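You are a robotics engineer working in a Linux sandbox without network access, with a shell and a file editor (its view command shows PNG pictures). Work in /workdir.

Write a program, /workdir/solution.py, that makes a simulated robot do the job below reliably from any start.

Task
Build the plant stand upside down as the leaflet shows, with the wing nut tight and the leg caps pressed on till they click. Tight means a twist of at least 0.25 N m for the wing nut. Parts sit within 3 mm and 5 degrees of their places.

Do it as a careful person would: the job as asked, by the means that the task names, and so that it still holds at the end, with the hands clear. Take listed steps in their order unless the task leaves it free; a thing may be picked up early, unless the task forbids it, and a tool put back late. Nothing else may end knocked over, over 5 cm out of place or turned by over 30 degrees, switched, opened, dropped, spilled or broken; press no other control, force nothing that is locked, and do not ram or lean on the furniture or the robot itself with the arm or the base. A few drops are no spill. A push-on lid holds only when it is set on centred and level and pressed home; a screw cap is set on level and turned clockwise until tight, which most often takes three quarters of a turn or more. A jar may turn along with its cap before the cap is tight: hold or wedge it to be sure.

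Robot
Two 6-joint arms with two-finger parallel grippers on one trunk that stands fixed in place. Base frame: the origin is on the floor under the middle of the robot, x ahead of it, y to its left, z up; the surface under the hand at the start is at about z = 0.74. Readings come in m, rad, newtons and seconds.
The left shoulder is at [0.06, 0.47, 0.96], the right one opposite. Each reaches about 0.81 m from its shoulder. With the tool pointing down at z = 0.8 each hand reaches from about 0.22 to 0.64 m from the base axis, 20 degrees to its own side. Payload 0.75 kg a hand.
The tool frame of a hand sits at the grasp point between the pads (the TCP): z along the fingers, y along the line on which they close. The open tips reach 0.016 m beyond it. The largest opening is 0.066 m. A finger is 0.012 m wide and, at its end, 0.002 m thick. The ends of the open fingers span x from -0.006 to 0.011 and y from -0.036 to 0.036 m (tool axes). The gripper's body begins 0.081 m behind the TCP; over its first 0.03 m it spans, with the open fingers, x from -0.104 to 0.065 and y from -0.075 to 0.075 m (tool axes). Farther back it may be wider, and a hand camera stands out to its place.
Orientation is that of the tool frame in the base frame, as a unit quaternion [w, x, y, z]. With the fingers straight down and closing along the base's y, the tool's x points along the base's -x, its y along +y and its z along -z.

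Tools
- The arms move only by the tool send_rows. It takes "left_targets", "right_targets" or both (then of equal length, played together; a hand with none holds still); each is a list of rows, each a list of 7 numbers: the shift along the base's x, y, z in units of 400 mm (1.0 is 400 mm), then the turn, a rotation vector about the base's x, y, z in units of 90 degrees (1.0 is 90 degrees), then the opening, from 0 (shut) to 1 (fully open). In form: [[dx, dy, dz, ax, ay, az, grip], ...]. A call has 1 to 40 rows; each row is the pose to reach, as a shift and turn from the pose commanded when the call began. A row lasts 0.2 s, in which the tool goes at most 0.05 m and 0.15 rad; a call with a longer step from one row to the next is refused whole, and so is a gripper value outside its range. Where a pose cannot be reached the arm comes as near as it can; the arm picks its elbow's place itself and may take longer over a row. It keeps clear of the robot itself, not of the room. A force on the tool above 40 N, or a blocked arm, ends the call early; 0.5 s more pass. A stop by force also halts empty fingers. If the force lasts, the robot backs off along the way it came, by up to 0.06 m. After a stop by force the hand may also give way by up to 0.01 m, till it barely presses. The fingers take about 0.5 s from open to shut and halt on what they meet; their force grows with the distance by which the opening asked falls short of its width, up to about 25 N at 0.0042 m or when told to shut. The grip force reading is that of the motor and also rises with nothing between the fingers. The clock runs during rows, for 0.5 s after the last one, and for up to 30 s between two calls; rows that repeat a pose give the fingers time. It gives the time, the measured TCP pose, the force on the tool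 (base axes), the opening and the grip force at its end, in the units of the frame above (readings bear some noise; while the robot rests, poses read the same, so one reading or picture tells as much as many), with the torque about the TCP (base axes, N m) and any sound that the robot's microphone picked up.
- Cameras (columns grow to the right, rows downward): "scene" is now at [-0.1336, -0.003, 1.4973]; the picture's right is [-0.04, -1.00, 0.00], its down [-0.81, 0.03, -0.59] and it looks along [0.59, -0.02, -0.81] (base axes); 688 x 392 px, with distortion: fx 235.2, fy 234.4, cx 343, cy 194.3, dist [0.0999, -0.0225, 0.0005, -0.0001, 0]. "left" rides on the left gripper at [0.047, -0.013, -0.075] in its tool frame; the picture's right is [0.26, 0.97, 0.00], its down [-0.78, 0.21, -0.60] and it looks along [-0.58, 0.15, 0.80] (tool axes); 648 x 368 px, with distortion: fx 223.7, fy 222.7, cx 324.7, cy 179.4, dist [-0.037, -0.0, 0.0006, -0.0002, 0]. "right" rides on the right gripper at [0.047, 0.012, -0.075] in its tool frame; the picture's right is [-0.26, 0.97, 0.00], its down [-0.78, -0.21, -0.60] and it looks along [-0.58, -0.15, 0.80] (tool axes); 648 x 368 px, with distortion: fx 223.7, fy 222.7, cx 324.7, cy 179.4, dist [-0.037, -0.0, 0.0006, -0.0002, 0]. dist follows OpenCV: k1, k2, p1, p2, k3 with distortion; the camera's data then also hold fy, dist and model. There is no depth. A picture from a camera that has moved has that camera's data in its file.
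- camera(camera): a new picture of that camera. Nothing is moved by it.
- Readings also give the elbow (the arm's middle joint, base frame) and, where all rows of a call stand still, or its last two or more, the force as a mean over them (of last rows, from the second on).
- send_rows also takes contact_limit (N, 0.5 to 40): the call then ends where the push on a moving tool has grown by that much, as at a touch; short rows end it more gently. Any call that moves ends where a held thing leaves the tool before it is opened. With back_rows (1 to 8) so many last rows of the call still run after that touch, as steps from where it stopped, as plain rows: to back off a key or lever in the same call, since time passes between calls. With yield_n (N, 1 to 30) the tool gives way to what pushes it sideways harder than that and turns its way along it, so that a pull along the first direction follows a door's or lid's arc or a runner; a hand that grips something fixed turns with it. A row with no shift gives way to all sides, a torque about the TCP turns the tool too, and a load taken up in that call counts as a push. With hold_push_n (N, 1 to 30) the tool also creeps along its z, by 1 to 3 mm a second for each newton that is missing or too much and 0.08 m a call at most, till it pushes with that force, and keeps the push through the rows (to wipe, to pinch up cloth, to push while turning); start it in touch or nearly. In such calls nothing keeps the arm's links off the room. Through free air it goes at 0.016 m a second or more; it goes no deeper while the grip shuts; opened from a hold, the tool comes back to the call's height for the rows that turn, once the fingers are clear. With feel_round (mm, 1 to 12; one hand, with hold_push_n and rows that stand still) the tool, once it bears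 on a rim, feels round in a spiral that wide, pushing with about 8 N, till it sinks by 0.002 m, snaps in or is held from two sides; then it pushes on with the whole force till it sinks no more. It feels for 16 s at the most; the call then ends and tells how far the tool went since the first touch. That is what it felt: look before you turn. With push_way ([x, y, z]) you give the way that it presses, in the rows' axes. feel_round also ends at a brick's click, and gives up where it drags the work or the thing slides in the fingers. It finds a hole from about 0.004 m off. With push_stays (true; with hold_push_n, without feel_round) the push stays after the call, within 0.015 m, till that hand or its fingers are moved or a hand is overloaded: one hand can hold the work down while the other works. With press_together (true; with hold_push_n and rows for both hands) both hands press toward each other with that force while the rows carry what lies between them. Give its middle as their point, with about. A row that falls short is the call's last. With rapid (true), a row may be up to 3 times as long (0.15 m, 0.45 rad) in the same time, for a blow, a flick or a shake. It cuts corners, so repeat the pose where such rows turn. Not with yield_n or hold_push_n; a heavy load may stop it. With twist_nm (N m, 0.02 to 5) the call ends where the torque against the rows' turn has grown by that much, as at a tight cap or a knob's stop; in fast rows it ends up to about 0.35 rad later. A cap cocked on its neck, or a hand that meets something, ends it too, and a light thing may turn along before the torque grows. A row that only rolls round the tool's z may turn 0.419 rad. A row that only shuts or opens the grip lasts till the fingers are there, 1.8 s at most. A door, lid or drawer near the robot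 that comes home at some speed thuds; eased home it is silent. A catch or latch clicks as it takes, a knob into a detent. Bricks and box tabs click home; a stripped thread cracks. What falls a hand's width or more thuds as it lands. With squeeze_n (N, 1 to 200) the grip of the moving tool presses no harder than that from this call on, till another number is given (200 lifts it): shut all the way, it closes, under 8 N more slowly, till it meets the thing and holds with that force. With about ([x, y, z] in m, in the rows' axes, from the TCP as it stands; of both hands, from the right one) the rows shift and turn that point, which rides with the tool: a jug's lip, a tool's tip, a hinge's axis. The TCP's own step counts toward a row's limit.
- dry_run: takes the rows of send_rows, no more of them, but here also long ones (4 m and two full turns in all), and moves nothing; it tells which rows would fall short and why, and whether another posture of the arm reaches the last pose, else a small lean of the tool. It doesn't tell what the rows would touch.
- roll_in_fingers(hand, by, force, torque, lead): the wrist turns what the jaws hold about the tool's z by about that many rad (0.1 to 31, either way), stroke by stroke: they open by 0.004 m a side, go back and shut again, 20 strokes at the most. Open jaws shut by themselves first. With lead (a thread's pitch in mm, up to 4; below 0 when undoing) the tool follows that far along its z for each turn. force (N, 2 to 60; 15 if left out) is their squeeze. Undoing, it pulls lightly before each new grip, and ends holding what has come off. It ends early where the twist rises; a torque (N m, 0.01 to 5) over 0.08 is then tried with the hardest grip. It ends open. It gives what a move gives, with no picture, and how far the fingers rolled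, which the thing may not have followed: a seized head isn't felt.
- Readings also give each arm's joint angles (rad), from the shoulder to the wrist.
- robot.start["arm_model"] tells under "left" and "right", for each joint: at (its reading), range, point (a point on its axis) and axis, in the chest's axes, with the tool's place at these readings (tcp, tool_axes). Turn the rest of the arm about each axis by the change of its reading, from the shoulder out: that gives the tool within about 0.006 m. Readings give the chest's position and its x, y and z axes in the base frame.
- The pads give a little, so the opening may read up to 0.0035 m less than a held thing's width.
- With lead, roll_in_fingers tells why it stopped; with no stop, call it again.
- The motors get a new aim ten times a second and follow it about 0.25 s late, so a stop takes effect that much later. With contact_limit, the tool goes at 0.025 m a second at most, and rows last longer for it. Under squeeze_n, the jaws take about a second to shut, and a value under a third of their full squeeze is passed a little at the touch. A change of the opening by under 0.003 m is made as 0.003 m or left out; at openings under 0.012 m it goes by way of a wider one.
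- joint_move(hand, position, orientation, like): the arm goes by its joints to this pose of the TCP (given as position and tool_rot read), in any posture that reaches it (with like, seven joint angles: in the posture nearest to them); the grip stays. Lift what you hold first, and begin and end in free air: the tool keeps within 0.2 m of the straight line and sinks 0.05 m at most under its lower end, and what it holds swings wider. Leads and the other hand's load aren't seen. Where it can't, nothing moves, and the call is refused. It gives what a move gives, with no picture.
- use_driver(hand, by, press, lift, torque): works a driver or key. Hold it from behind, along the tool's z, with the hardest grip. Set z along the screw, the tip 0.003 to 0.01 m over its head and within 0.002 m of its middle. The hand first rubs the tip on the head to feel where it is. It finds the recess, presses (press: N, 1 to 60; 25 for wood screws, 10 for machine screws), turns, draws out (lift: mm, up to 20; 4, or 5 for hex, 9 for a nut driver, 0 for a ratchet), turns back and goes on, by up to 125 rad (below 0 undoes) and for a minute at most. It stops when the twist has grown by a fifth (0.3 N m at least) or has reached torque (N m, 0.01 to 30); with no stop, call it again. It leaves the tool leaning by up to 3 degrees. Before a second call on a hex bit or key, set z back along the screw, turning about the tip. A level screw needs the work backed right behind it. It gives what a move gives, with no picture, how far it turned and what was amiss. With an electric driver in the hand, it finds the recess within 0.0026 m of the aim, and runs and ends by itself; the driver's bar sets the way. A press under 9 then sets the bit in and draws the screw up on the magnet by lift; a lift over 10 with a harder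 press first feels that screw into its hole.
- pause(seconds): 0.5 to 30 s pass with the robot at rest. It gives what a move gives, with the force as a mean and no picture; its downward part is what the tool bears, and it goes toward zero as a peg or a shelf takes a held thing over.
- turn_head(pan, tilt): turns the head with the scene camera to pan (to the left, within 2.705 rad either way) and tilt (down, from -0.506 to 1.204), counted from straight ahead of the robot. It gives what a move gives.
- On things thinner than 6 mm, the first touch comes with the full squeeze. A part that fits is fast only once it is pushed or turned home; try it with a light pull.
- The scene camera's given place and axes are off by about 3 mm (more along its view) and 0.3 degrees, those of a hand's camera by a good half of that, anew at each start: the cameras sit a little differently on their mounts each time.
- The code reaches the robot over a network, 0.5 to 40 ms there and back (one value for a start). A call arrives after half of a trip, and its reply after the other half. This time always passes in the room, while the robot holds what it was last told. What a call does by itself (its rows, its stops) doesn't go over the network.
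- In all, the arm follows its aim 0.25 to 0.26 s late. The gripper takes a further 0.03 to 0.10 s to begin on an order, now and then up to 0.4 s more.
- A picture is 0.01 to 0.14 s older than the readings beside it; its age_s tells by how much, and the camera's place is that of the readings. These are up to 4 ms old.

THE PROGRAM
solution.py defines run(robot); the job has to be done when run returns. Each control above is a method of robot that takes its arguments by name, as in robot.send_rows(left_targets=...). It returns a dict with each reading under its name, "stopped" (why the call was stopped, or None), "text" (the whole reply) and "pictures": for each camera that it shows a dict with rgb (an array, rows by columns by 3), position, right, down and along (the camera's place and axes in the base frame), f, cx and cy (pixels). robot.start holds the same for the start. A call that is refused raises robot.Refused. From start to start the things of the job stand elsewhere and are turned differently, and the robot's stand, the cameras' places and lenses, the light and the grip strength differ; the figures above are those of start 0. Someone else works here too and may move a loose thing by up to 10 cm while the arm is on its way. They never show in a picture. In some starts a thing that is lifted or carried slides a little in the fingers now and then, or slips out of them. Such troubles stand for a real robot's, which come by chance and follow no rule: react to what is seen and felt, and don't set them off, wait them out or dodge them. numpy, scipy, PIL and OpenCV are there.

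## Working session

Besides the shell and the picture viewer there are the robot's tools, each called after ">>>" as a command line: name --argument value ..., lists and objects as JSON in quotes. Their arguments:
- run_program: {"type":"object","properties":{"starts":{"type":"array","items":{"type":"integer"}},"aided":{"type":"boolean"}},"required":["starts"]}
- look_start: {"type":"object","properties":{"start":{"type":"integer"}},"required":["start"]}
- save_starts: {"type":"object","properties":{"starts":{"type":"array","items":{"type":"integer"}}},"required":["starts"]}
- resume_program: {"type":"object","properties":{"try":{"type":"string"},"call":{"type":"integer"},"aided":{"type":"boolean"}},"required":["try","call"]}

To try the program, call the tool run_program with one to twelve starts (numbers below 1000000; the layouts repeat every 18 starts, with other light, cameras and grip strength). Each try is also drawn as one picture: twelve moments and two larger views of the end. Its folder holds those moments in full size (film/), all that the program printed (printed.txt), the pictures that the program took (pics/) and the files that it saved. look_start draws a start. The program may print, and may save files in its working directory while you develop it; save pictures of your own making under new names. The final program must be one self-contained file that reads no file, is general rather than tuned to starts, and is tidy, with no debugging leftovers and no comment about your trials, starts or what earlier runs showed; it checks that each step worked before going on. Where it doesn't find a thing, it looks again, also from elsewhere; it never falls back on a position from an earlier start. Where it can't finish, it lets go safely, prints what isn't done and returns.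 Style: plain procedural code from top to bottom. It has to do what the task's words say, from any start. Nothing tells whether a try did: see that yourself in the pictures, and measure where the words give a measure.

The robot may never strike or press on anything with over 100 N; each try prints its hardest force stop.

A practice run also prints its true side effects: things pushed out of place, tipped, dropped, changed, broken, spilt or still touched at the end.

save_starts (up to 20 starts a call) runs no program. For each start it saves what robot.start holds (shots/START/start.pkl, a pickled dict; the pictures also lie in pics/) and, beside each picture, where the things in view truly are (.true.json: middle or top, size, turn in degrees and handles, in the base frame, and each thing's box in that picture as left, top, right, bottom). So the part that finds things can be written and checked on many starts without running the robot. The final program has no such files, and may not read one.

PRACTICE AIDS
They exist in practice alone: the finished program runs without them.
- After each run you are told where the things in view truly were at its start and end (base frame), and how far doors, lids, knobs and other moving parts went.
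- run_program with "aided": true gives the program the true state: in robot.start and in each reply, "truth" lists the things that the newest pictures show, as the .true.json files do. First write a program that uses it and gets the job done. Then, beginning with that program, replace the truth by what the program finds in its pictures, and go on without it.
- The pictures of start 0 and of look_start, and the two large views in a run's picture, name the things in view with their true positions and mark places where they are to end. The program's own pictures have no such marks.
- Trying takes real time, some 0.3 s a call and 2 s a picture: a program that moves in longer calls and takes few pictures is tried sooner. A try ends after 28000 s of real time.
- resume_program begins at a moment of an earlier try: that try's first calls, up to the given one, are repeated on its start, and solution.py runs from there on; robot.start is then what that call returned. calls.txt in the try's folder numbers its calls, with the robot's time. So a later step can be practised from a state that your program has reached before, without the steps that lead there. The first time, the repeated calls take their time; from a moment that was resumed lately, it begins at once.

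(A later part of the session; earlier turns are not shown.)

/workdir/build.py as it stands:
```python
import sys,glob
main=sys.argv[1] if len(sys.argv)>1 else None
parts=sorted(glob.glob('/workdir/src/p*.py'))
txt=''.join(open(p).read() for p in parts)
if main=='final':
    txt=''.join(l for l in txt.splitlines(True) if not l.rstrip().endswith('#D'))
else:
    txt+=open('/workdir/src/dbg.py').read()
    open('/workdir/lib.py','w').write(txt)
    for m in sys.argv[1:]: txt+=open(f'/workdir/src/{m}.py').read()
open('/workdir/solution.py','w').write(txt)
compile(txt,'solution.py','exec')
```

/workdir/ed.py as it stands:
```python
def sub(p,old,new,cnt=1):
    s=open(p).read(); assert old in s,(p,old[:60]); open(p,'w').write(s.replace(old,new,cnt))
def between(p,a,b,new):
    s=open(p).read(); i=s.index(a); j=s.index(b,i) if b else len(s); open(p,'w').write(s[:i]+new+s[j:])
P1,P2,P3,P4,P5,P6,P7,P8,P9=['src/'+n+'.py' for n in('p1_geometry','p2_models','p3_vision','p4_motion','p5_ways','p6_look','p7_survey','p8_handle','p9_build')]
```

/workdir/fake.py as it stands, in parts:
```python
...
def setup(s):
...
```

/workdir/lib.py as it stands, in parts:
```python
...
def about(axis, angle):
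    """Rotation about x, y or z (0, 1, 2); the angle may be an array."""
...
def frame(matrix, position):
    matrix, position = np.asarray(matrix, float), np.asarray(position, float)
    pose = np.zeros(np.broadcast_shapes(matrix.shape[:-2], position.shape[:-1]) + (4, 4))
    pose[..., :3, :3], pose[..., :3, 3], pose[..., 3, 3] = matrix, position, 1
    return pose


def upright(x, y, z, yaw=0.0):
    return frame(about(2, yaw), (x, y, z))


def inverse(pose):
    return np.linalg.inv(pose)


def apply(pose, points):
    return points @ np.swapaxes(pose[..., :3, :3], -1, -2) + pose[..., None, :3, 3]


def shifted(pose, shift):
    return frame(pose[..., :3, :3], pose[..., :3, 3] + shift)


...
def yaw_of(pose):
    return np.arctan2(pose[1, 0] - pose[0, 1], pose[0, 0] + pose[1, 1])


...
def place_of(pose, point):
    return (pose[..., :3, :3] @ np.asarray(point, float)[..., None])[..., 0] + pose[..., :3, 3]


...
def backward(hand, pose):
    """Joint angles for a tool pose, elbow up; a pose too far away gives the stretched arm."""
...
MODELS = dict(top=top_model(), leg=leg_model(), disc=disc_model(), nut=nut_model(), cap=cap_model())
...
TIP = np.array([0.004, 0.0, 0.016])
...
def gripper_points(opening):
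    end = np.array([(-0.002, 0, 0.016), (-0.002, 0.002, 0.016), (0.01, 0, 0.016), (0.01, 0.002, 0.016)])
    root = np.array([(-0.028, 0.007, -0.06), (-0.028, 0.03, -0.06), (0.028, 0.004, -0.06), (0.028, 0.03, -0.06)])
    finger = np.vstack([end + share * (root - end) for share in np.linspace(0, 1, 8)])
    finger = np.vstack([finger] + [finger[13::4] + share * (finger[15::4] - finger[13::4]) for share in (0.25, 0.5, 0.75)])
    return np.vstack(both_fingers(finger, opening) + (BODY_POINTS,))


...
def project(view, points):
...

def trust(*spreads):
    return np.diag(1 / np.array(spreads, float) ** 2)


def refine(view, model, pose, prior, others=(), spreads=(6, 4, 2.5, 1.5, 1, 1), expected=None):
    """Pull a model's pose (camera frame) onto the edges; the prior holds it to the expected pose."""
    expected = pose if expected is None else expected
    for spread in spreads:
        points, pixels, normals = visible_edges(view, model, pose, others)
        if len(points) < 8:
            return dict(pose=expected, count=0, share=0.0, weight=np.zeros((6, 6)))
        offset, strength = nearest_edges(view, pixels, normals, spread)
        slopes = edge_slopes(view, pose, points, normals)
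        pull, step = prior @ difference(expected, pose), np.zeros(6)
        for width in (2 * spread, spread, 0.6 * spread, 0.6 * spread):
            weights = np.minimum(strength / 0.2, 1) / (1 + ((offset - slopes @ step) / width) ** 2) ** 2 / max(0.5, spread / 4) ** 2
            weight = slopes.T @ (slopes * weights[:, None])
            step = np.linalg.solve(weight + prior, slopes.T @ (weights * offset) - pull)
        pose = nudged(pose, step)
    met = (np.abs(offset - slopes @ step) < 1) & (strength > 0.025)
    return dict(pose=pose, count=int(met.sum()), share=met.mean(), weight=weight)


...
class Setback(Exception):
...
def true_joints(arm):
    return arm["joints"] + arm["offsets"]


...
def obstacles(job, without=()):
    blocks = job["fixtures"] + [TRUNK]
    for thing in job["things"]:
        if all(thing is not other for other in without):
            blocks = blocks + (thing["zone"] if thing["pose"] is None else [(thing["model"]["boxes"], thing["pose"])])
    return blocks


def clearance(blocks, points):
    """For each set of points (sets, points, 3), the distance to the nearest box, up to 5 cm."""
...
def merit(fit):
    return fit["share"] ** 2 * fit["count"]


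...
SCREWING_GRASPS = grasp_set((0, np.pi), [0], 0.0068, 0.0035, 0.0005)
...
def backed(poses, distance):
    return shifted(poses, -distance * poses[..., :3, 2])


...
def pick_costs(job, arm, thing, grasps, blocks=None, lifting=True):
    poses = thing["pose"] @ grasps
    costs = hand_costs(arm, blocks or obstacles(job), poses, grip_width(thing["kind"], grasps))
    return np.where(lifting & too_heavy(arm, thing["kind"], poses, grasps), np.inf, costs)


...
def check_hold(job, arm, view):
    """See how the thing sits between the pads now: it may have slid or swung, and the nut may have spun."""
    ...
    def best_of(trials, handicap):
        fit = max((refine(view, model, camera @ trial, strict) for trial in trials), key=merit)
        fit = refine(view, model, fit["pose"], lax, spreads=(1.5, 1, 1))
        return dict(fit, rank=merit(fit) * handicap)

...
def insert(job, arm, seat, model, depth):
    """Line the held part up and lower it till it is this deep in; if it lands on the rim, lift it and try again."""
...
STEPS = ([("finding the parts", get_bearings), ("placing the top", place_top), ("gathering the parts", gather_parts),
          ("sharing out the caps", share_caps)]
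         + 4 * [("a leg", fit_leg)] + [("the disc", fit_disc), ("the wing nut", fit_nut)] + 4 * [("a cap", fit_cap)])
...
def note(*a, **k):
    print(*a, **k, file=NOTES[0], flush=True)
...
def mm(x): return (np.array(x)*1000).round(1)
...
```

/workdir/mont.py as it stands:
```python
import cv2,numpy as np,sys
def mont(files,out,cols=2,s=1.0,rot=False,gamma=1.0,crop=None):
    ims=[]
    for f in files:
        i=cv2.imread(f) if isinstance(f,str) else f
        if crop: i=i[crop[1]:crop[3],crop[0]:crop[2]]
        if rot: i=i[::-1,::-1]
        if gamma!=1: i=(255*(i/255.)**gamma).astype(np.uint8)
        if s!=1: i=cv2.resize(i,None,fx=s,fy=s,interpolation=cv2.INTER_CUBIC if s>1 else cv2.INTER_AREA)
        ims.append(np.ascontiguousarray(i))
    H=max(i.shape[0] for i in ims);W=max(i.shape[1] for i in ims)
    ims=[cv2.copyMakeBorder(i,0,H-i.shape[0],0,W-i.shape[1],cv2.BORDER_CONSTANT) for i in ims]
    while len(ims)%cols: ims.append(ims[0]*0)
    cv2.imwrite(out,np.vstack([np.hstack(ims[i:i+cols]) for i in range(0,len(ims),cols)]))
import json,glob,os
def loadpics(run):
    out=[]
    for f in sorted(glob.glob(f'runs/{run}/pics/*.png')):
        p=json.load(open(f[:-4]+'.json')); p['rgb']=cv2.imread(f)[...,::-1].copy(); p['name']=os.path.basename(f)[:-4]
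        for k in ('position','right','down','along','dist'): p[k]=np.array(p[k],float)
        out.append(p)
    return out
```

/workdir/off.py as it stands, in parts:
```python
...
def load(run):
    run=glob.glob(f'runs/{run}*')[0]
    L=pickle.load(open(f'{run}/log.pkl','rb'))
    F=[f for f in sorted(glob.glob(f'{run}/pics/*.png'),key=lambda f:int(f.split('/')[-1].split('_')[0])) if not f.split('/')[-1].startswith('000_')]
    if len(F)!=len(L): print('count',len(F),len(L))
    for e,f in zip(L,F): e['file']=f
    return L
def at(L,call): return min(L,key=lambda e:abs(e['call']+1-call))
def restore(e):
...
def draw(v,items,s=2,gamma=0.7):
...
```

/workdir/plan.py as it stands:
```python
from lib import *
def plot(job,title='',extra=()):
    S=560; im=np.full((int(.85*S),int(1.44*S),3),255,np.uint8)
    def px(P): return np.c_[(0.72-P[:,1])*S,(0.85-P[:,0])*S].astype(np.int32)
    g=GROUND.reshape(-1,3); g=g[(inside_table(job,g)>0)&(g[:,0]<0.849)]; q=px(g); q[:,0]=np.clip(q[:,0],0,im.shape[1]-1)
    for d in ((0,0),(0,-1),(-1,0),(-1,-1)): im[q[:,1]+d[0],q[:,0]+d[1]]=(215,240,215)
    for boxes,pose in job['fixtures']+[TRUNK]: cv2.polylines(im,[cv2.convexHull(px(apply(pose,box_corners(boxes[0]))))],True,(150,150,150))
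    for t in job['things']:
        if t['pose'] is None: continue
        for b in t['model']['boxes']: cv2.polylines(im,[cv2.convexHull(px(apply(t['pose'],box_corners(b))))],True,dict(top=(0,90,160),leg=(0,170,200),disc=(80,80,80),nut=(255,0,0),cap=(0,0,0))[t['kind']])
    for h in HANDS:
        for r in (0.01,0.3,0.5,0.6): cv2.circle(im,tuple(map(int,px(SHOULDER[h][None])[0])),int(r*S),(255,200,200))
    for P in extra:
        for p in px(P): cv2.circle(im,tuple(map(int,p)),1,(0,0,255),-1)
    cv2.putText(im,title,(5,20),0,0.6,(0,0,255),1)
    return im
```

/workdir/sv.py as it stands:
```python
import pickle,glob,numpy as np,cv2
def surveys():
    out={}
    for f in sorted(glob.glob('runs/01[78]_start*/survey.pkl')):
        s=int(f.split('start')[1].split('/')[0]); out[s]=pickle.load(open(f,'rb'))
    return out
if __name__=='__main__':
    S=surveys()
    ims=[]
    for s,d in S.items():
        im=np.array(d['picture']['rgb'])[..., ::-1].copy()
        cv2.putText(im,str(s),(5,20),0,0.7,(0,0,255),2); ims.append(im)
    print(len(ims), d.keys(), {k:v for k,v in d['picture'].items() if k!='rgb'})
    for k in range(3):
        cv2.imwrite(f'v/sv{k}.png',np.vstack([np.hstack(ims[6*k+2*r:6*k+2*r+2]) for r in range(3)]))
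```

View /workdir/v/a.png

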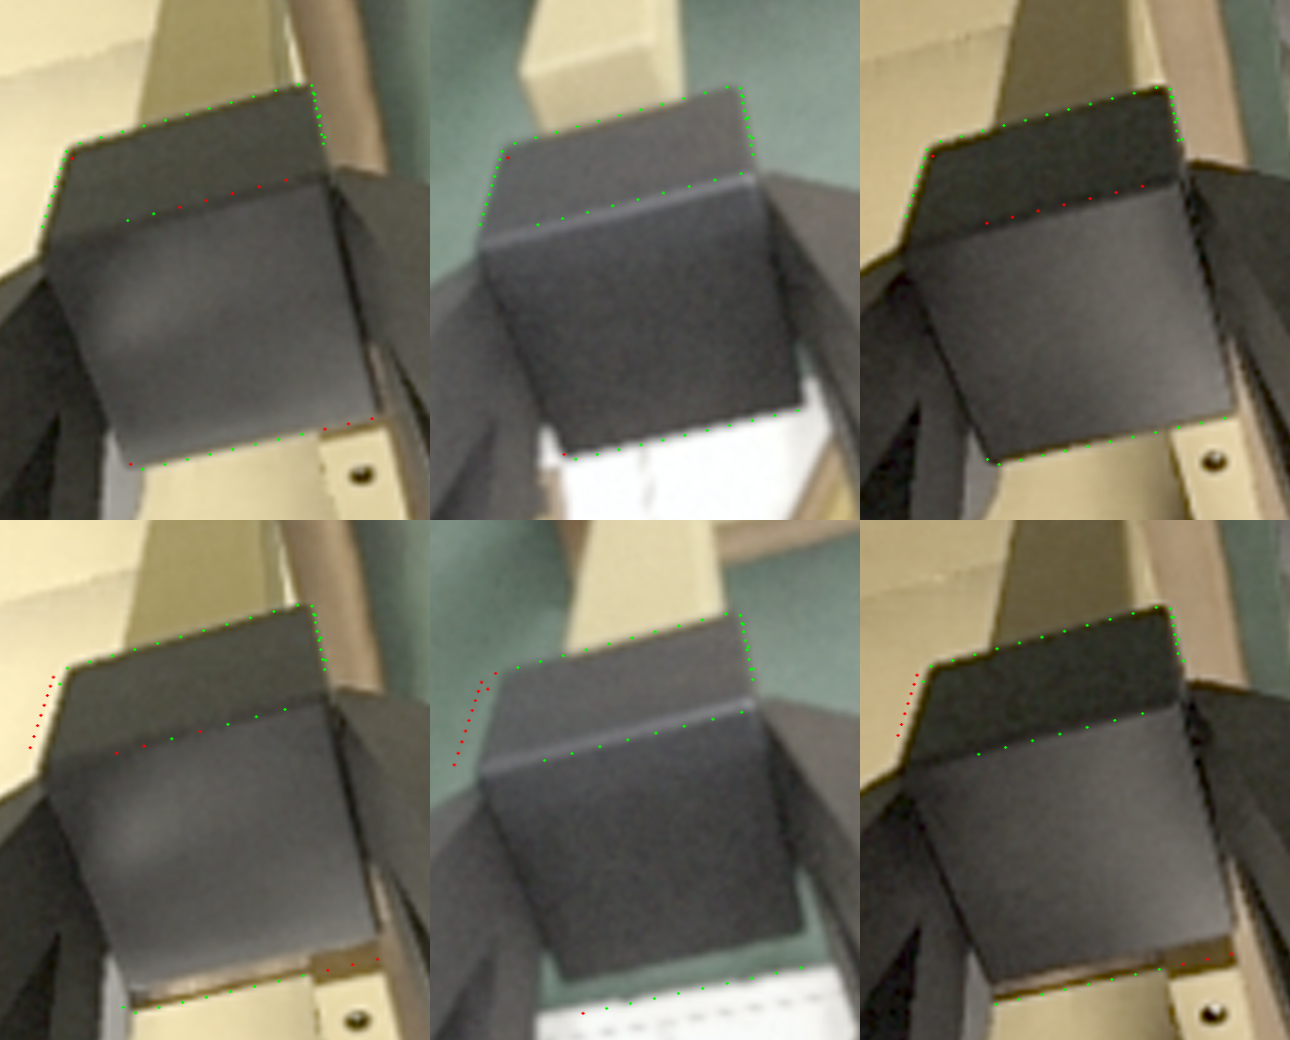

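```bash
cd /workdir && cat > v/e.py <<'E'
import sys; sys.path.insert(0,'/workdir')
from ed import *
sub(P3, "def refine(view, model, pose, prior, others=(), spreads=(6, 4, 2.5, 1.5, 1, 1), expected=None):\n    \"\"\"Pull a model's pose (camera frame) onto the edges; the prior holds it to the expected pose.\"\"\"\n    expected = pose if expected is None else expected\n",
 "def refine(view, model, pose, prior, others=(), spreads=WIDE):\n    \"\"\"Pull a model's pose (camera frame) onto the edges within these spreads (pixels); the prior holds it back.\"\"\"\n    expected = pose\n")
sub(P3, "def trust(*spreads):", "WIDE, NARROW = (6, 4, 2.5, 1.5, 1, 1), (1.5, 1, 1)\n\n\ndef trust(*spreads):")
sub(P3, "count=0, share=0.0, weight=np.zeros((6, 6)))", "count=0, share=0.0)")
sub(P3, "share=met.mean(), weight=weight)", "share=met.mean())")
sub(P8, """        fit = max((refine(view, model, camera @ trial, strict) for trial in trials), key=merit)
        fit = refine(view, model, fit["pose"], lax, spreads=(1.5, 1, 1))""", """        fit = max((refine(view, model, camera @ trial, strict, spreads=spreads) for trial in trials for spreads in (NARROW, WIDE)), key=merit)
        fit = refine(view, model, fit["pose"], lax, spreads=NARROW)""")
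E
grep -n "expected=\|\"weight\"" src/*.py; python v/e.py && python build.py xrun && cat > v/h2.py <<'E'
import sys; sys.path.insert(0,'/workdir')
from off import *
import lib, collections
lib.note=lambda *a,**k: None
R=collections.defaultdict(list)
for run in sorted(glob.glob('runs/027_*')+glob.glob('runs/022_start8*'))[int(sys.argv[1])::2]:
    L=[e for e in load(run[5:]) if e['arm']]; hold=None
    for a,b in zip(L,L[1:]):
        A,B=a['arm'],b['arm']
        if not(A['load'] and B['load'] and A['hand']==B['hand'] and np.allclose(A['load']['pose'],B['load']['pose'])): hold=None; continue
        k=A['load']['kind']
        if k=='top': continue
        job,arm,v=restore(a); first=hold is None
        if not first: arm['hold']=hold
        if 'pinch' not in arm: arm['pinch']=MODELS[k]['middle'] if k!='leg' else place_of(inverse(arm['hold']),TIP)*(0,0,1)
        before=arm['hold']
        try: good=check_hold(job,arm,v)
        except Setback: hold=None; continue
        hold=arm['hold']; m=arm['pinch']
        R[k,first].append((place_of(hold,m)-place_of(before,m),place_of(hold,m)-place_of(B['hold'],m),run[5:],a['call']+1,good))
for (k,first),v in sorted(R.items()):
    D=np.array([x[0] for x in v])*1000
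    print(k,'first' if first else 'later',len(v),'p90',np.percentile(np.abs(D),90,axis=0).round(1),'bad',sum(not x[4] for x in v))
    for d,e,run,c,g in v:
        if np.abs(d).max()>0.0025 and not first and k!='leg': print('     ',run,c,mm(d),mm(e))
E
(python v/h2.py 0 > v/f1.txt 2>&1 & python v/h2.py 1 > v/f2.txt 2>&1; wait); cat v/f1.txt v/f2.txt | cut -c1-120
```

```text
src/p3_vision.py:127:def refine(view, model, pose, prior, others=(), spreads=(6, 4, 2.5, 1.5, 1, 1), expected=None):
cap later 169 p90 [0.3 0.1 0.8] bad 0
cap first 71 p90 [1.1 0.2 1.4] bad 0
disc later 25 p90 [0.4 0.1 0.6] bad 0
disc first 9 p90 [0.4 0.2 0.8] bad 0
leg later 118 p90 [0.5 0.3 0.7] bad 0
leg first 48 p90 [1.1 0.6 1.7] bad 0
nut later 15 p90 [1.5 0.2 1.7] bad 0
      027_start79 425 [-0.4 -0.   2.7] [-0.1  0.   0.2]
nut first 10 p90 [1.1 0.2 2.7] bad 0
cap later 221 p90 [0.2 0.1 1.2] bad 0
      022_start81 679 [-0.4 -0.1  3.7] [ 0.1  0.1 -0. ]
      027_start72 503 [-0.2  0.1  3.1] [ 0. -0. -0.]
      027_start86 721 [ 1.1  0.6 -3.3] [-0. -0.  0.]
      027_start86 728 [-1.3 -0.7  3.7] [-0. -0.  0.]
      027_start89 696 [-0.2 -0.1  2.5] [ 0.  0. -0.]
      027_start98 137 [ 0.3 -0.   5.5] [ 0.3 -0.   5.4]
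cap first 64 p90 [1.1 0.2 1.3] bad 0
disc later 20 p90 [0.4 0.1 0.6] bad 0
      027_start72 322 [-0.   0.1  3.2] [-0.  0. -0.]
disc first 8 p90 [0.7 0.2 1. ] bad 0
leg later 91 p90 [0.7 0.5 0.8] bad 0
leg first 38 p90 [0.7 0.6 1.4] bad 0
nut later 13 p90 [0.7 0.2 1.5] bad 0
nut first 10 p90 [0.7 0.2 1.9] bad 0
```

```bash
cd /workdir && cat > v/z.py <<'E'
import sys; sys.path.insert(0,'/workdir')
from off import *
import lib; lib.note=lambda *a,**k: print(*a)
lib.VERBOSE=True
ims=[]
for run,calls in (('027_start98',(131,137)),('027_start86',(716,721))):
    L=load(run)
    for c in calls:
        e=at(L,c); job,arm,v=restore(e); print(e['call']+1); check_hold(job,arm,v)
        im=draw(v,[(MODELS['cap'],inverse(arm['mount'])@arm['hold'],())],4,0.55)
        u=project(v,place_of(inverse(arm['mount'])@arm['hold'],MODELS['cap']['middle'])[None])[0].astype(int)*4
        ims.append(im[u[1]-210:u[1]+200,u[0]-160:u[0]+160])
cv2.imwrite('v/a.png',np.hstack(ims))
E
python v/z.py; cat > v/q.py <<'E'
import sys; sys.path.insert(0,'/workdir')
from fake import *
job,nut=setup(29)
for name,step in STEPS[1:]:
    if step is fit_nut: break
    step(job)
n=[t for t in job['things'] if t['kind']=='nut'][0]; arm=job['left']
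print(n['pose'][:3,3],yaw_of(n['pose']),job['top']['pose'][:3,3])
print(pick_costs(job,arm,n,SCREWING_GRASPS))
for g in SCREWING_GRASPS:
    P=n['pose']@g
    print(backward('left',P),[round(float(clearance([b],apply(backed(P,0.045),gripper_points(0.066))[None])[0]),4) for b in obstacles(job)][-12:])
print(true_joints(arm), arm['opening'])
E
python v/q.py | tail -6
```

```text
132
  hold cap 52 0.96 [ 0.  -0.5 -0.9  4.3  0.5  5.9]
137
  hold cap 59 0.97 [-0.   0.3 -5.4  1.   0.  -8.9]
716
  hold cap 40 0.83 [-0.  -0.   0.   0.7  4.7 -9.2]
721
  hold cap 40 0.85 [-1.1  0.6  3.3  0.6  9.3 14.2]
 bring left disc cost 0.4 torque 5.9 r 0.56
[0.627 0.336 0.74 ] -0.5410520681182421 [ 0.36 -0.    0.76]
[0.7276 0.8275]
[-0.2323  1.1043  0.7459  0.      1.2914  0.3087] [0.0487, 0.05, 0.05, 0.05, 0.05, 0.05, 0.05, 0.039, 0.05, 0.05, 0.05, 0.05]
[-0.2318  1.0986  0.7574  0.      1.2856 -2.8324] [0.05, 0.05, 0.05, 0.05, 0.05, 0.05, 0.05, 0.039, 0.05, 0.05, 0.05, 0.05]
[-1.0036  0.8816  0.9415 -0.0002  1.3162  0.1919] 0.051000000000000004
```

View /workdir/v/a.png

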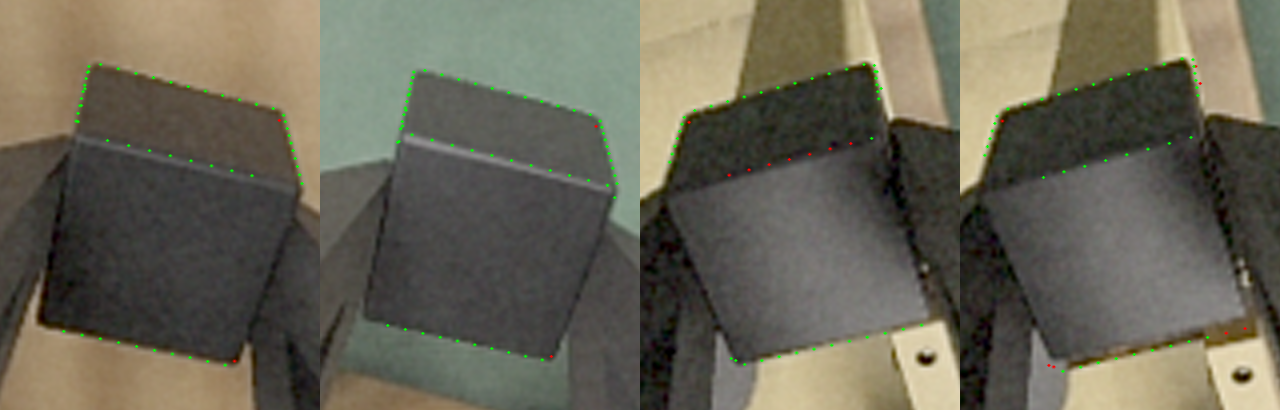

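```bash
cd /workdir && cat > v/e.py <<'E'
import sys; sys.path.insert(0,'/workdir')
from ed import *
between(P8, "    def best_of(trials, handicap):", "    note(\"  hold\"", '''    def best_of(trials, spreads, handicap):
        fit = max((refine(view, model, camera @ trial, strict, spreads=spreads) for trial in trials), key=merit)
        fit = refine(view, model, fit["pose"], lax, spreads=NARROW)
        return dict(fit, rank=merit(fit) * handicap)

    def better(*fits):
        return max(fits, key=lambda fit: fit["rank"])

    fit, pivot = better(best_of([hold], NARROW, 1), best_of([hold], WIDE, 0.9)), frame(np.eye(3), TIP - (0, 0, 0.005))
    if kind == "nut" and fit["share"] < 0.88:
        spun = [shifted(hold, (x, 0, 0)) @ upright(0, 0, 0, turn) for x in (-0.002, 0, 0.002) for turn in np.linspace(-0.75, 0.75, 13)]
        fit = better(fit, best_of(spun, WIDE, 0.92))
    if fit["share"] < 0.7:
        slides = [frame(about(1, turn), (0, 0, slide)) for slide in (0, 0.005, 0.01) for turn in np.linspace(-0.3, 0.3, 13)]
        fit = better(fit, best_of([pivot @ slide @ inverse(pivot) @ hold for slide in slides], WIDE, 0.76))
''')
E
python v/e.py && python build.py xrun && (python v/h2.py 0 > v/f1.txt 2>&1 & python v/h2.py 1 > v/f2.txt 2>&1; wait); cat v/f1.txt v/f2.txt | cut -c1-120
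```

```text
cap later 169 p90 [0.3 0.1 1. ] bad 0
      022_start82 673 [ 1.   0.4 -3.2] [ 0.2 -0.  -0.4]
cap first 71 p90 [1.1 0.2 1.4] bad 0
disc later 25 p90 [0.4 0.1 0.6] bad 0
disc first 9 p90 [0.4 0.2 0.8] bad 0
leg later 118 p90 [0.5 0.3 0.7] bad 0
leg first 48 p90 [0.8 0.6 1.7] bad 0
nut later 15 p90 [1.5 0.2 1.5] bad 0
      027_start79 425 [-0.4 -0.1  2.6] [-0.  0.  0.]
nut first 10 p90 [1.1 0.2 2.7] bad 0
cap later 221 p90 [0.2 0.1 0.9] bad 0
      022_start81 679 [-0.4 -0.1  3.7] [ 0.1  0.1 -0. ]
      027_start72 503 [-0.2  0.1  3.1] [-0. -0.  0.]
      027_start89 696 [-0.2 -0.1  2.5] [ 0.  0. -0.]
      027_start98 137 [ 0.3 -0.1  5.5] [ 0.3 -0.1  5.5]
cap first 64 p90 [1.1 0.2 1.3] bad 0
disc later 20 p90 [0.4 0.1 0.6] bad 0
      027_start72 322 [-0.   0.1  3.2] [-0.  0. -0.]
disc first 8 p90 [0.7 0.2 1. ] bad 0
leg later 91 p90 [0.7 0.4 0.8] bad 0
leg first 38 p90 [0.7 0.6 1.4] bad 0
nut later 13 p90 [0.7 0.2 1.4] bad 0
nut first 10 p90 [0.7 0.2 1.9] bad 0
```

>>> run_program --starts '[110,128,100,101,102,103,106,109,111,113,115,125]'

```text
start 110: the program ran to its end; ended at 1344 s after 677 calls; force stops 0; side effects: none; picture: runs/028_start110/film.png
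truly, at the start (base frame, m): oak top middle [0.533, -0.041, 0.764], turned -87.0 degrees; short gold leg middle [0.468, 0.184, 0.8], turned -40.0 degrees; short gold leg middle [0.6, -0.415, 0.8], turned -84.0 degrees; short gold leg middle [0.494, -0.232, 0.8], turned -86.0 degrees; short gold leg middle [0.659, 0.263, 0.8], turned 30.0 degrees; clamp disc middle [0.471, 0.399, 0.748], turned -49.0 degrees; leg cap middle [0.531, -0.554, 0.75], turned 26.0 degrees; leg cap middle [0.408, -0.386, 0.75], turned -124.0 degrees; leg cap middle [0.375, -0.237, 0.75], turned -146.0 degrees; leg cap middle [0.594, -0.201, 0.75], turned 165.0 degrees; wing nut middle [0.642, 0.449, 0.753], turned 118.0 degrees
truly, at the end (base frame, m): oak top middle [0.394, 0.003, 0.764], turned -87.0 degrees; short gold leg middle [0.447, 0.063, 0.82], turned -177.0 degrees; short gold leg middle [0.34, -0.057, 0.82], turned 3.0 degrees; short gold leg middle [0.454, -0.051, 0.82], turned 93.0 degrees; short gold leg middle [0.334, 0.057, 0.82], turned -87.0 degrees; clamp disc middle [0.394, 0.003, 0.771], turned -87.0 degrees; leg cap middle [0.302, -0.099, 0.876], turned 93.0 degrees; leg cap middle [0.496, -0.088, 0.876], turned -177.0 degrees; leg cap middle [0.485, 0.105, 0.876], turned 3.0 degrees; leg cap middle [0.292, 0.095, 0.876], turned -176.0 degrees; wing nut middle [0.394, 0.003, 0.791], turned -71.0 degrees; stop pin middle [0.42, 0.94, 0.77], turned -90.0 degrees
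The stand is built.
2 setbacks

start 128: the program ran to its end; ended at 921 s after 449 calls; force stops 1, the hardest at 45 N; side effects: none; picture: runs/028_start128/film.png
truly, at the start (base frame, m): oak top middle [0.533, -0.041, 0.764], turned -87.0 degrees; short gold leg middle [0.468, 0.184, 0.8], turned -40.0 degrees; short gold leg middle [0.6, -0.415, 0.8], turned -84.0 degrees; short gold leg middle [0.495, -0.232, 0.8], turned -86.0 degrees; short gold leg middle [0.659, 0.263, 0.8], turned 30.0 degrees; clamp disc middle [0.471, 0.399, 0.748], turned -49.0 degrees; leg cap middle [0.531, -0.554, 0.75], turned 26.0 degrees; leg cap middle [0.408, -0.386, 0.75], turned -124.0 degrees; leg cap middle [0.375, -0.237, 0.75], turned -146.0 degrees; leg cap middle [0.594, -0.201, 0.75], turned 165.0 degrees; wing nut middle [0.642, 0.449, 0.753], turned 118.0 degrees
truly, at the end (base frame, m): oak top middle [0.426, -0.053, 0.764], turned -84.0 degrees; short gold leg middle [0.456, 0.262, 0.8], turned 5.0 degrees; short gold leg middle [0.376, -0.115, 0.82], turned 6.0 degrees; short gold leg middle [0.489, -0.104, 0.82], turned 96.0 degrees; short gold leg middle [0.566, 0.308, 0.8], turned -35.0 degrees; clamp disc middle [0.471, 0.399, 0.748], turned -49.0 degrees; leg cap middle [0.531, -0.554, 0.75], turned 26.0 degrees; leg cap middle [0.408, -0.386, 0.75], turned -124.0 degrees; leg cap middle [0.366, 0.429, 0.75], turned -76.0 degrees; leg cap middle [0.367, 0.344, 0.75], turned -174.0 degrees; wing nut middle [0.642, 0.449, 0.753], turned 118.0 degrees; stop pin middle [0.42, 0.94, 0.77], turned -90.0 degrees
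Stopped, because the right arm was stopped: stopped in row 6 (right hand): the held thing left the tool; the commanded pose is now the measured one. Not done: a leg, a leg, the disc, the wing nut, a cap, a cap, a cap, a cap.
9 setbacks

start 100: the program ran to its end; ended at 1329 s after 652 calls; force stops 0; side effects: none; picture: runs/028_start100/film.png
truly, at the start (base frame, m): oak top middle [0.474, -0.06, 0.764], turned 77.0 degrees; short gold leg middle [0.39, 0.202, 0.8], turned -91.0 degrees; short gold leg middle [0.429, -0.307, 0.8], turned 20.0 degrees; short gold leg middle [0.689, -0.444, 0.8], turned -111.0 degrees; short gold leg middle [0.688, 0.243, 0.8], turned -127.0 degrees; clamp disc middle [0.518, 0.368, 0.748], turned -136.0 degrees; leg cap middle [0.559, -0.284, 0.75], turned 70.0 degrees; leg cap middle [0.503, -0.483, 0.75], turned 176.0 degrees; leg cap middle [0.619, -0.249, 0.75], turned 94.0 degrees; leg cap middle [0.369, -0.44, 0.75], turned -63.0 degrees; wing nut middle [0.545, 0.256, 0.753], turned -111.0 degrees
truly, at the end (base frame, m): oak top middle [0.393, 0.039, 0.764], turned 79.0 degrees; short gold leg middle [0.46, 0.084, 0.82], turned 169.0 degrees; short gold leg middle [0.438, -0.028, 0.82], turned 79.0 degrees; short gold leg middle [0.326, -0.006, 0.82], turned -11.0 degrees; short gold leg middle [0.347, 0.106, 0.82], turned -101.0 degrees; clamp disc middle [0.393, 0.039, 0.771], turned 168.0 degrees; leg cap middle [0.315, 0.152, 0.876], turned 169.0 degrees; leg cap middle [0.279, -0.038, 0.876], turned -101.0 degrees; leg cap middle [0.507, 0.115, 0.876], turned 79.0 degrees; leg cap middle [0.47, -0.075, 0.876], turned 79.0 degrees; wing nut middle [0.393, 0.039, 0.791],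 turned -20.0 degrees; stop pin middle [0.37, 0.89, 0.77], turned -90.0 degrees; stop pin middle [0.42, 0.89, 0.77], turned -90.0 degrees; stop pin middle [0.47, 0.89, 0.77], turned -90.0 degrees; stop pin middle [0.37, 0.94, 0.77], turned -90.0 degrees; pin holder middle [0.42, 0.915, 0.751], turned -90.0 degrees
The stand is built.
0 setbacks

start 101: the program ran to its end; ended at 1702 s after 831 calls; force stops 0; side effects: none; picture: runs/028_start101/film.png
truly, at the start (base frame, m): oak top middle [0.479, -0.01, 0.764], turned -90.0 degrees; short gold leg middle [0.362, 0.199, 0.8], turned 156.0 degrees; short gold leg middle [0.394, -0.225, 0.8], turned -24.0 degrees; short gold leg middle [0.36, -0.536, 0.8], turned 121.0 degrees; short gold leg middle [0.508, 0.251, 0.8], turned -171.0 degrees; clamp disc middle [0.42, 0.443, 0.748], turned -140.0 degrees; leg cap middle [0.612, -0.435, 0.75], turned 177.0 degrees; leg cap middle [0.644, -0.245, 0.75], turned 8.0 degrees; leg cap middle [0.399, -0.431, 0.75], turned -63.0 degrees; leg cap middle [0.296, -0.398, 0.75], turned 114.0 degrees; wing nut middle [0.626, 0.337, 0.753], turned -31.0 degrees
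truly, at the end (base frame, m): oak top middle [0.364, 0.006, 0.764], turned -90.0 degrees; short gold leg middle [0.421, 0.064, 0.82], turned 180.0 degrees; short gold leg middle [0.307, -0.05, 0.82], turned -1.0 degrees; short gold leg middle [0.421, -0.052, 0.82], turned 89.0 degrees; short gold leg middle [0.307, 0.064, 0.82], turned -90.0 degrees; clamp disc middle [0.364, 0.006, 0.771], turned 179.0 degrees; leg cap middle [0.266, -0.089, 0.876], turned -91.0 degrees; leg cap middle [0.461, 0.103, 0.876], turned 89.0 degrees; leg cap middle [0.461, -0.092, 0.876], turned -90.0 degrees; leg cap middle [0.267, 0.104, 0.876], turned 90.0 degrees; wing nut middle [0.364, 0.006, 0.791], turned 109.0 degrees; stop pin middle [0.32, 0.94, 0.77], turned -90.0 degrees; stop pin middle [0.37, 0.94, 0.77], turned -90.0 degrees; stop pin middle [0.42, 0.94, 0.77], turned -90.0 degrees
The stand is built.
7 setbacks

start 102: the program ran to its end; ended at 1295 s after 649 calls; force stops 0; side effects: none; picture: runs/028_start102/film.png
truly, at the start (base frame, m): oak top middle [0.537, 0.084, 0.764], turned -100.0 degrees; short gold leg middle [0.388, 0.396, 0.8], turned -109.0 degrees; short gold leg middle [0.408, -0.193, 0.8], turned 125.0 degrees; short gold leg middle [0.677, -0.224, 0.8], turned 171.0 degrees; short gold leg middle [0.618, 0.3, 0.8], turned -76.0 degrees; clamp disc middle [0.464, 0.568, 0.748], turned -85.0 degrees; leg cap middle [0.476, -0.374, 0.75], turned 114.0 degrees; leg cap middle [0.453, -0.423, 0.75], turned 95.0 degrees; leg cap middle [0.511, -0.247, 0.75], turned -79.0 degrees; leg cap middle [0.511, -0.291, 0.75], turned -74.0 degrees; wing nut middle [0.618, 0.428, 0.753], turned 71.0 degrees
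truly, at the end (base frame, m): oak top middle [0.397, 0.037, 0.764], turned -102.0 degrees; short gold leg middle [0.466, 0.081, 0.82], turned 168.0 degrees; short gold leg middle [0.441, -0.03, 0.82], turned 78.0 degrees; short gold leg middle [0.329, -0.007, 0.82], turned -12.0 degrees; short gold leg middle [0.353, 0.105, 0.82], turned -102.0 degrees; clamp disc middle [0.397, 0.038, 0.771], turned -164.0 degrees; leg cap middle [0.281, -0.037, 0.876], turned 167.0 degrees; leg cap middle [0.471, -0.078, 0.876], turned 168.0 degrees; leg cap middle [0.513, 0.111, 0.876], turned -13.0 degrees; leg cap middle [0.323, 0.152, 0.876], turned -12.0 degrees; wing nut middle [0.397, 0.037, 0.791], turned 146.0 degrees
The stand is built.
1 setbacks

start 103: the program ran to its end; ended at 1269 s after 656 calls; force stops 0; side effects: none; picture: runs/028_start103/film.png
truly, at the start (base frame, m): oak top middle [0.42, 0.034, 0.764], turned -99.0 degrees; short gold leg middle [0.351, 0.256, 0.8], turned 3.0 degrees; short gold leg middle [0.323, -0.213, 0.8], turned -148.0 degrees; short gold leg middle [0.52, -0.265, 0.8], turned 1.0 degrees; short gold leg middle [0.508, 0.306, 0.8], turned 2.0 degrees; clamp disc middle [0.433, 0.454, 0.748], turned 172.0 degrees; leg cap middle [0.418, -0.284, 0.75], turned 84.0 degrees; leg cap middle [0.441, -0.357, 0.75], turned 120.0 degrees; leg cap middle [0.344, -0.375, 0.75], turned -123.0 degrees; leg cap middle [0.284, -0.436, 0.75], turned 7.0 degrees; wing nut middle [0.656, 0.329, 0.753], turned 149.0 degrees
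truly, at the end (base frame, m): oak top middle [0.385, 0.026, 0.764], turned -98.0 degrees; short gold leg middle [0.449, 0.075, 0.82], turned 172.0 degrees; short gold leg middle [0.433, -0.039, 0.82], turned 82.0 degrees; short gold leg middle [0.32, -0.022, 0.82], turned -9.0 degrees; short gold leg middle [0.337, 0.091, 0.82], turned -98.0 degrees; clamp disc middle [0.384, 0.026, 0.771], turned 117.0 degrees; leg cap middle [0.303, 0.137, 0.876], turned 171.0 degrees; leg cap middle [0.275, -0.056, 0.876], turned 171.0 degrees; leg cap middle [0.494, 0.109, 0.876], turned -8.0 degrees; leg cap middle [0.466, -0.084, 0.876], turned 81.0 degrees; wing nut middle [0.385, 0.026, 0.791], turned -21.0 degrees
The stand is built.
0 setbacks

start 106: the program ran to its end; ended at 1143 s after 581 calls; force stops 0; side effects: none; picture: runs/028_start106/film.png
truly, at the start (base frame, m): oak top middle [0.381, 0.032, 0.764], turned -87.0 degrees; short gold leg middle [0.596, 0.369, 0.8], turned -86.0 degrees; short gold leg middle [0.559, -0.315, 0.8], turned 86.0 degrees; short gold leg middle [0.554, -0.198, 0.8], turned 1.0 degrees; short gold leg middle [0.444, 0.284, 0.8], turned -76.0 degrees; clamp disc middle [0.396, 0.436, 0.748], turned 14.0 degrees; leg cap middle [0.364, -0.472, 0.75], turned -112.0 degrees; leg cap middle [0.457, -0.348, 0.75], turned -23.0 degrees; leg cap middle [0.266, -0.195, 0.75], turned 168.0 degrees; leg cap middle [0.599, -0.409, 0.75], turned -5.0 degrees; wing nut middle [0.305, 0.295, 0.753], turned 48.0 degrees
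truly, at the end (base frame, m): oak top middle [0.367, -0.013, 0.764], turned -88.0 degrees; short gold leg middle [0.308, 0.041, 0.82], turned -88.0 degrees; short gold leg middle [0.313, -0.073, 0.82], turned 2.0 degrees; short gold leg middle [0.426, -0.068, 0.82], turned 92.0 degrees; short gold leg middle [0.422, 0.046, 0.82], turned -177.0 degrees; clamp disc middle [0.367, -0.014, 0.771], turned -51.0 degrees; leg cap middle [0.467, -0.107, 0.876], turned -88.0 degrees; leg cap middle [0.267, 0.079, 0.876], turned 3.0 degrees; leg cap middle [0.46, 0.088, 0.876], turned -178.0 degrees; leg cap middle [0.274, -0.114, 0.876], turned 92.0 degrees; wing nut middle [0.367, -0.013, 0.791], turned 163.0 degrees
The stand is built.
1 setbacks

start 109: the program ran to its end; ended at 1389 s after 720 calls; force stops 0; side effects: none; picture: runs/028_start109/film.png
truly, at the start (base frame, m): oak top middle [0.465, -0.134, 0.764], turned 177.0 degrees; short gold leg middle [0.388, 0.083, 0.8], turned -83.0 degrees; short gold leg middle [0.398, -0.399, 0.8], turned -109.0 degrees; short gold leg middle [0.479, -0.608, 0.8], turned -116.0 degrees; short gold leg middle [0.588, 0.099, 0.8], turned -42.0 degrees; clamp disc middle [0.53, 0.287, 0.748], turned 69.0 degrees; leg cap middle [0.38, -0.495, 0.75], turned -80.0 degrees; leg cap middle [0.54, -0.321, 0.75], turned -76.0 degrees; leg cap middle [0.337, -0.554, 0.75], turned -172.0 degrees; leg cap middle [0.549, -0.405, 0.75], turned -96.0 degrees; wing nut middle [0.375, 0.218, 0.753], turned 81.0 degrees
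truly, at the end (base frame, m): oak top middle [0.376, 0.005, 0.764], turned 178.0 degrees; short gold leg middle [0.436, 0.06, 0.82], turned 178.0 degrees; short gold leg middle [0.431, -0.054, 0.82], turned 88.0 degrees; short gold leg middle [0.316, -0.05, 0.82], turned -2.0 degrees; short gold leg middle [0.321, 0.064, 0.82], turned -92.0 degrees; clamp disc middle [0.377, 0.006, 0.771], turned 29.0 degrees; leg cap middle [0.275, -0.089, 0.876], turned -3.0 degrees; leg cap middle [0.283, 0.105, 0.876], turned -92.0 degrees; leg cap middle [0.47, -0.095, 0.876], turned 178.0 degrees; leg cap middle [0.478, 0.098, 0.876], turned -3.0 degrees; wing nut middle [0.376, 0.005, 0.791], turned -56.0 degrees; stop pin middle [0.37, 0.84, 0.77], turned -90.0 degrees; stop pin middle [0.42, 0.84, 0.77], turned -90.0 degrees; stop pin middle [0.37, 0.89, 0.77], turned -90.0 degrees; stop pin middle [0.47, 0.84, 0.77], turned -90.0 degrees; pin holder middle [0.42, 0.865, 0.751], turned -90.0 degrees
The stand is built.
1 setbacks

start 111: the program ran to its end; ended at 1287 s after 673 calls; force stops 0; side effects: none; picture: runs/028_start111/film.png
truly, at the start (base frame, m): oak top middle [0.479, -0.057, 0.764], turned -9.0 degrees; short gold leg middle [0.395, 0.19, 0.8], turned -162.0 degrees; short gold leg middle [0.411, -0.323, 0.8], turned 91.0 degrees; short gold leg middle [0.612, -0.35, 0.8], turned 96.0 degrees; short gold leg middle [0.544, 0.24, 0.8], turned -74.0 degrees; clamp disc middle [0.365, 0.326, 0.748], turned -5.0 degrees; leg cap middle [0.552, -0.472, 0.75], turned -105.0 degrees; leg cap middle [0.568, -0.241, 0.75], turned -141.0 degrees; leg cap middle [0.39, -0.445, 0.75], turned 80.0 degrees; leg cap middle [0.439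, -0.404, 0.75], turned -156.0 degrees; wing nut middle [0.717, 0.328, 0.753], turned -14.0 degrees
truly, at the end (base frame, m): oak top middle [0.386, 0.03, 0.764], turned -10.0 degrees; short gold leg middle [0.451, 0.077, 0.82], turned 170.0 degrees; short gold leg middle [0.432, -0.036, 0.82], turned 80.0 degrees; short gold leg middle [0.321, -0.017, 0.82], turned -9.0 degrees; short gold leg middle [0.34, 0.095, 0.82], turned -100.0 degrees; clamp disc middle [0.386, 0.03, 0.771], turned -38.0 degrees; leg cap middle [0.275, -0.049, 0.876], turned -9.0 degrees; leg cap middle [0.497, 0.11, 0.876], turned -9.0 degrees; leg cap middle [0.465, -0.082, 0.876], turned 170.0 degrees; leg cap middle [0.307, 0.141, 0.876], turned -99.0 degrees; wing nut middle [0.386, 0.03, 0.791], turned 145.0 degrees; stop pin middle [0.37, 0.89, 0.77], turned -90.0 degrees; stop pin middle [0.42, 0.89, 0.77], turned -90.0 degrees; stop pin middle [0.47, 0.89, 0.77], turned -90.0 degrees; stop pin middle [0.37, 0.94, 0.77], turned -90.0 degrees; pin holder middle [0.42, 0.915, 0.751], turned -90.0 degrees
The stand is built.
0 setbacks

start 113: the program ran to its end; ended at 1482 s after 769 calls; force stops 0; side effects: none; picture: runs/028_start113/film.png
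truly, at the start (base frame, m): oak top middle [0.41, 0.075, 0.764], turned -90.0 degrees; short gold leg middle [0.34, 0.26, 0.8], turned -87.0 degrees; short gold leg middle [0.335, -0.165, 0.8], turned -16.0 degrees; short gold leg middle [0.491, -0.155, 0.8], turned 92.0 degrees; short gold leg middle [0.515, 0.294, 0.8], turned 113.0 degrees; clamp disc middle [0.365, 0.561, 0.748], turned -106.0 degrees; leg cap middle [0.558, -0.327, 0.75], turned 116.0 degrees; leg cap middle [0.37, -0.303, 0.75], turned 82.0 degrees; leg cap middle [0.33, -0.259, 0.75], turned -170.0 degrees; leg cap middle [0.315, -0.394, 0.75], turned 27.0 degrees; wing nut middle [0.247, 0.464, 0.753], turned -98.0 degrees; leaflet middle [0.703, 0.037, 0.873], turned -91.0 degrees
truly, at the end (base frame, m): oak top middle [0.353, 0.001, 0.764], turned -90.0 degrees; short gold leg middle [0.409, 0.058, 0.82], turned 180.0 degrees; short gold leg middle [0.409, -0.056, 0.82], turned 90.0 degrees; short gold leg middle [0.296, -0.056, 0.82], turned 0.0 degrees; short gold leg middle [0.296, 0.058, 0.82], turned -91.0 degrees; clamp disc middle [0.352, 0.001, 0.771], turned 179.0 degrees; leg cap middle [0.256, -0.095, 0.876], turned 180.0 degrees; leg cap middle [0.257, 0.098, 0.876], turned 89.0 degrees; leg cap middle [0.45, 0.098, 0.876], turned -90.0 degrees; leg cap middle [0.449, -0.096, 0.876], turned -1.0 degrees; wing nut middle [0.353, 0.001, 0.791], turned -45.0 degrees
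The stand is built.
3 setbacks

start 115: the program ran to its end; ended at 1348 s after 684 calls; force stops 0; side effects: none; picture: runs/028_start115/film.png
truly, at the start (base frame, m): oak top middle [0.449, 0.046, 0.764], turned -35.0 degrees; short gold leg middle [0.322, 0.329, 0.8], turned -180.0 degrees; short gold leg middle [0.437, -0.227, 0.8], turned 112.0 degrees; short gold leg middle [0.595, -0.377, 0.8], turned -133.0 degrees; short gold leg middle [0.589, 0.457, 0.8], turned 48.0 degrees; clamp disc middle [0.368, 0.46, 0.748], turned 174.0 degrees; leg cap middle [0.532, -0.163, 0.75], turned 40.0 degrees; leg cap middle [0.632, -0.17, 0.75], turned 24.0 degrees; leg cap middle [0.289, -0.492, 0.75], turned -129.0 degrees; wing nut middle [0.489, 0.247, 0.753], turned -7.0 degrees
truly, at the end (base frame, m): oak top middle [0.356, 0.012, 0.764], turned -2.0 degrees; short gold leg middle [0.415, 0.067, 0.82], turned 178.0 degrees; short gold leg middle [0.41, -0.048, 0.82], turned 88.0 degrees; short gold leg middle [0.297, -0.043, 0.82], turned -2.0 degrees; short gold leg middle [0.302, 0.071, 0.82], turned -92.0 degrees; clamp disc middle [0.356, 0.011, 0.771], turned 105.0 degrees; leg cap middle [0.456, 0.105, 0.876], turned 88.0 degrees; leg cap middle [0.264, 0.112, 0.876], turned -2.0 degrees; leg cap middle [0.449, -0.089, 0.876], turned -3.0 degrees; leg cap middle [0.255, -0.082, 0.876], turned 88.0 degrees; wing nut middle [0.356, 0.012, 0.791], turned 138.0 degrees
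The stand is built.
4 setbacks

start 125: the program ran to its end; ended at 1541 s after 781 calls; force stops 0; side effects: none; picture: runs/028_start125/film.png
truly, at the start (base frame, m): oak top middle [0.407, -0.125, 0.764], turned -79.0 degrees; short gold leg middle [0.399, 0.099, 0.8], turned 27.0 degrees; short gold leg middle [0.577, -0.495, 0.8], turned -3.0 degrees; short gold leg middle [0.387, -0.551, 0.8], turned 147.0 degrees; short gold leg middle [0.552, 0.126, 0.8], turned 122.0 degrees; clamp disc middle [0.431, 0.308, 0.748], turned -135.0 degrees; leg cap middle [0.257, -0.493, 0.75], turned 14.0 degrees; leg cap middle [0.38, -0.341, 0.75], turned 153.0 degrees; leg cap middle [0.412, -0.398, 0.75], turned -52.0 degrees; leg cap middle [0.591, -0.237, 0.75], turned -17.0 degrees; wing nut middle [0.663, 0.243, 0.753], turned -9.0 degrees
truly, at the end (base frame, m): oak top middle [0.355, 0.001, 0.764], turned -86.0 degrees; short gold leg middle [0.408, 0.063, 0.82], turned -175.0 degrees; short gold leg middle [0.303, -0.059, 0.82], turned 4.0 degrees; short gold leg middle [0.416, -0.052, 0.82], turned 94.0 degrees; short gold leg middle [0.295, 0.053, 0.82], turned -86.0 degrees; clamp disc middle [0.355, 0.0, 0.771], turned -175.0 degrees; leg cap middle [0.459, -0.088, 0.876], turned -86.0 degrees; leg cap middle [0.444, 0.106, 0.876], turned -175.0 degrees; leg cap middle [0.266, -0.102, 0.876], turned 3.0 degrees; leg cap middle [0.252, 0.09, 0.876], turned 4.0 degrees; wing nut middle [0.355, 0.001, 0.791], turned -165.0 degrees; stop pin middle [0.32, 0.84, 0.77], turned -90.0 degrees; stop pin middle [0.37, 0.84, 0.77], turned -90.0 degrees; stop pin middle [0.42, 0.84, 0.77], turned -90.0 degrees; stop pin middle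 [0.32, 0.89, 0.77], turned -90.0 degrees; pin holder middle [0.37, 0.865, 0.751], turned -90.0 degrees
The stand is built.
3 setbacks
```

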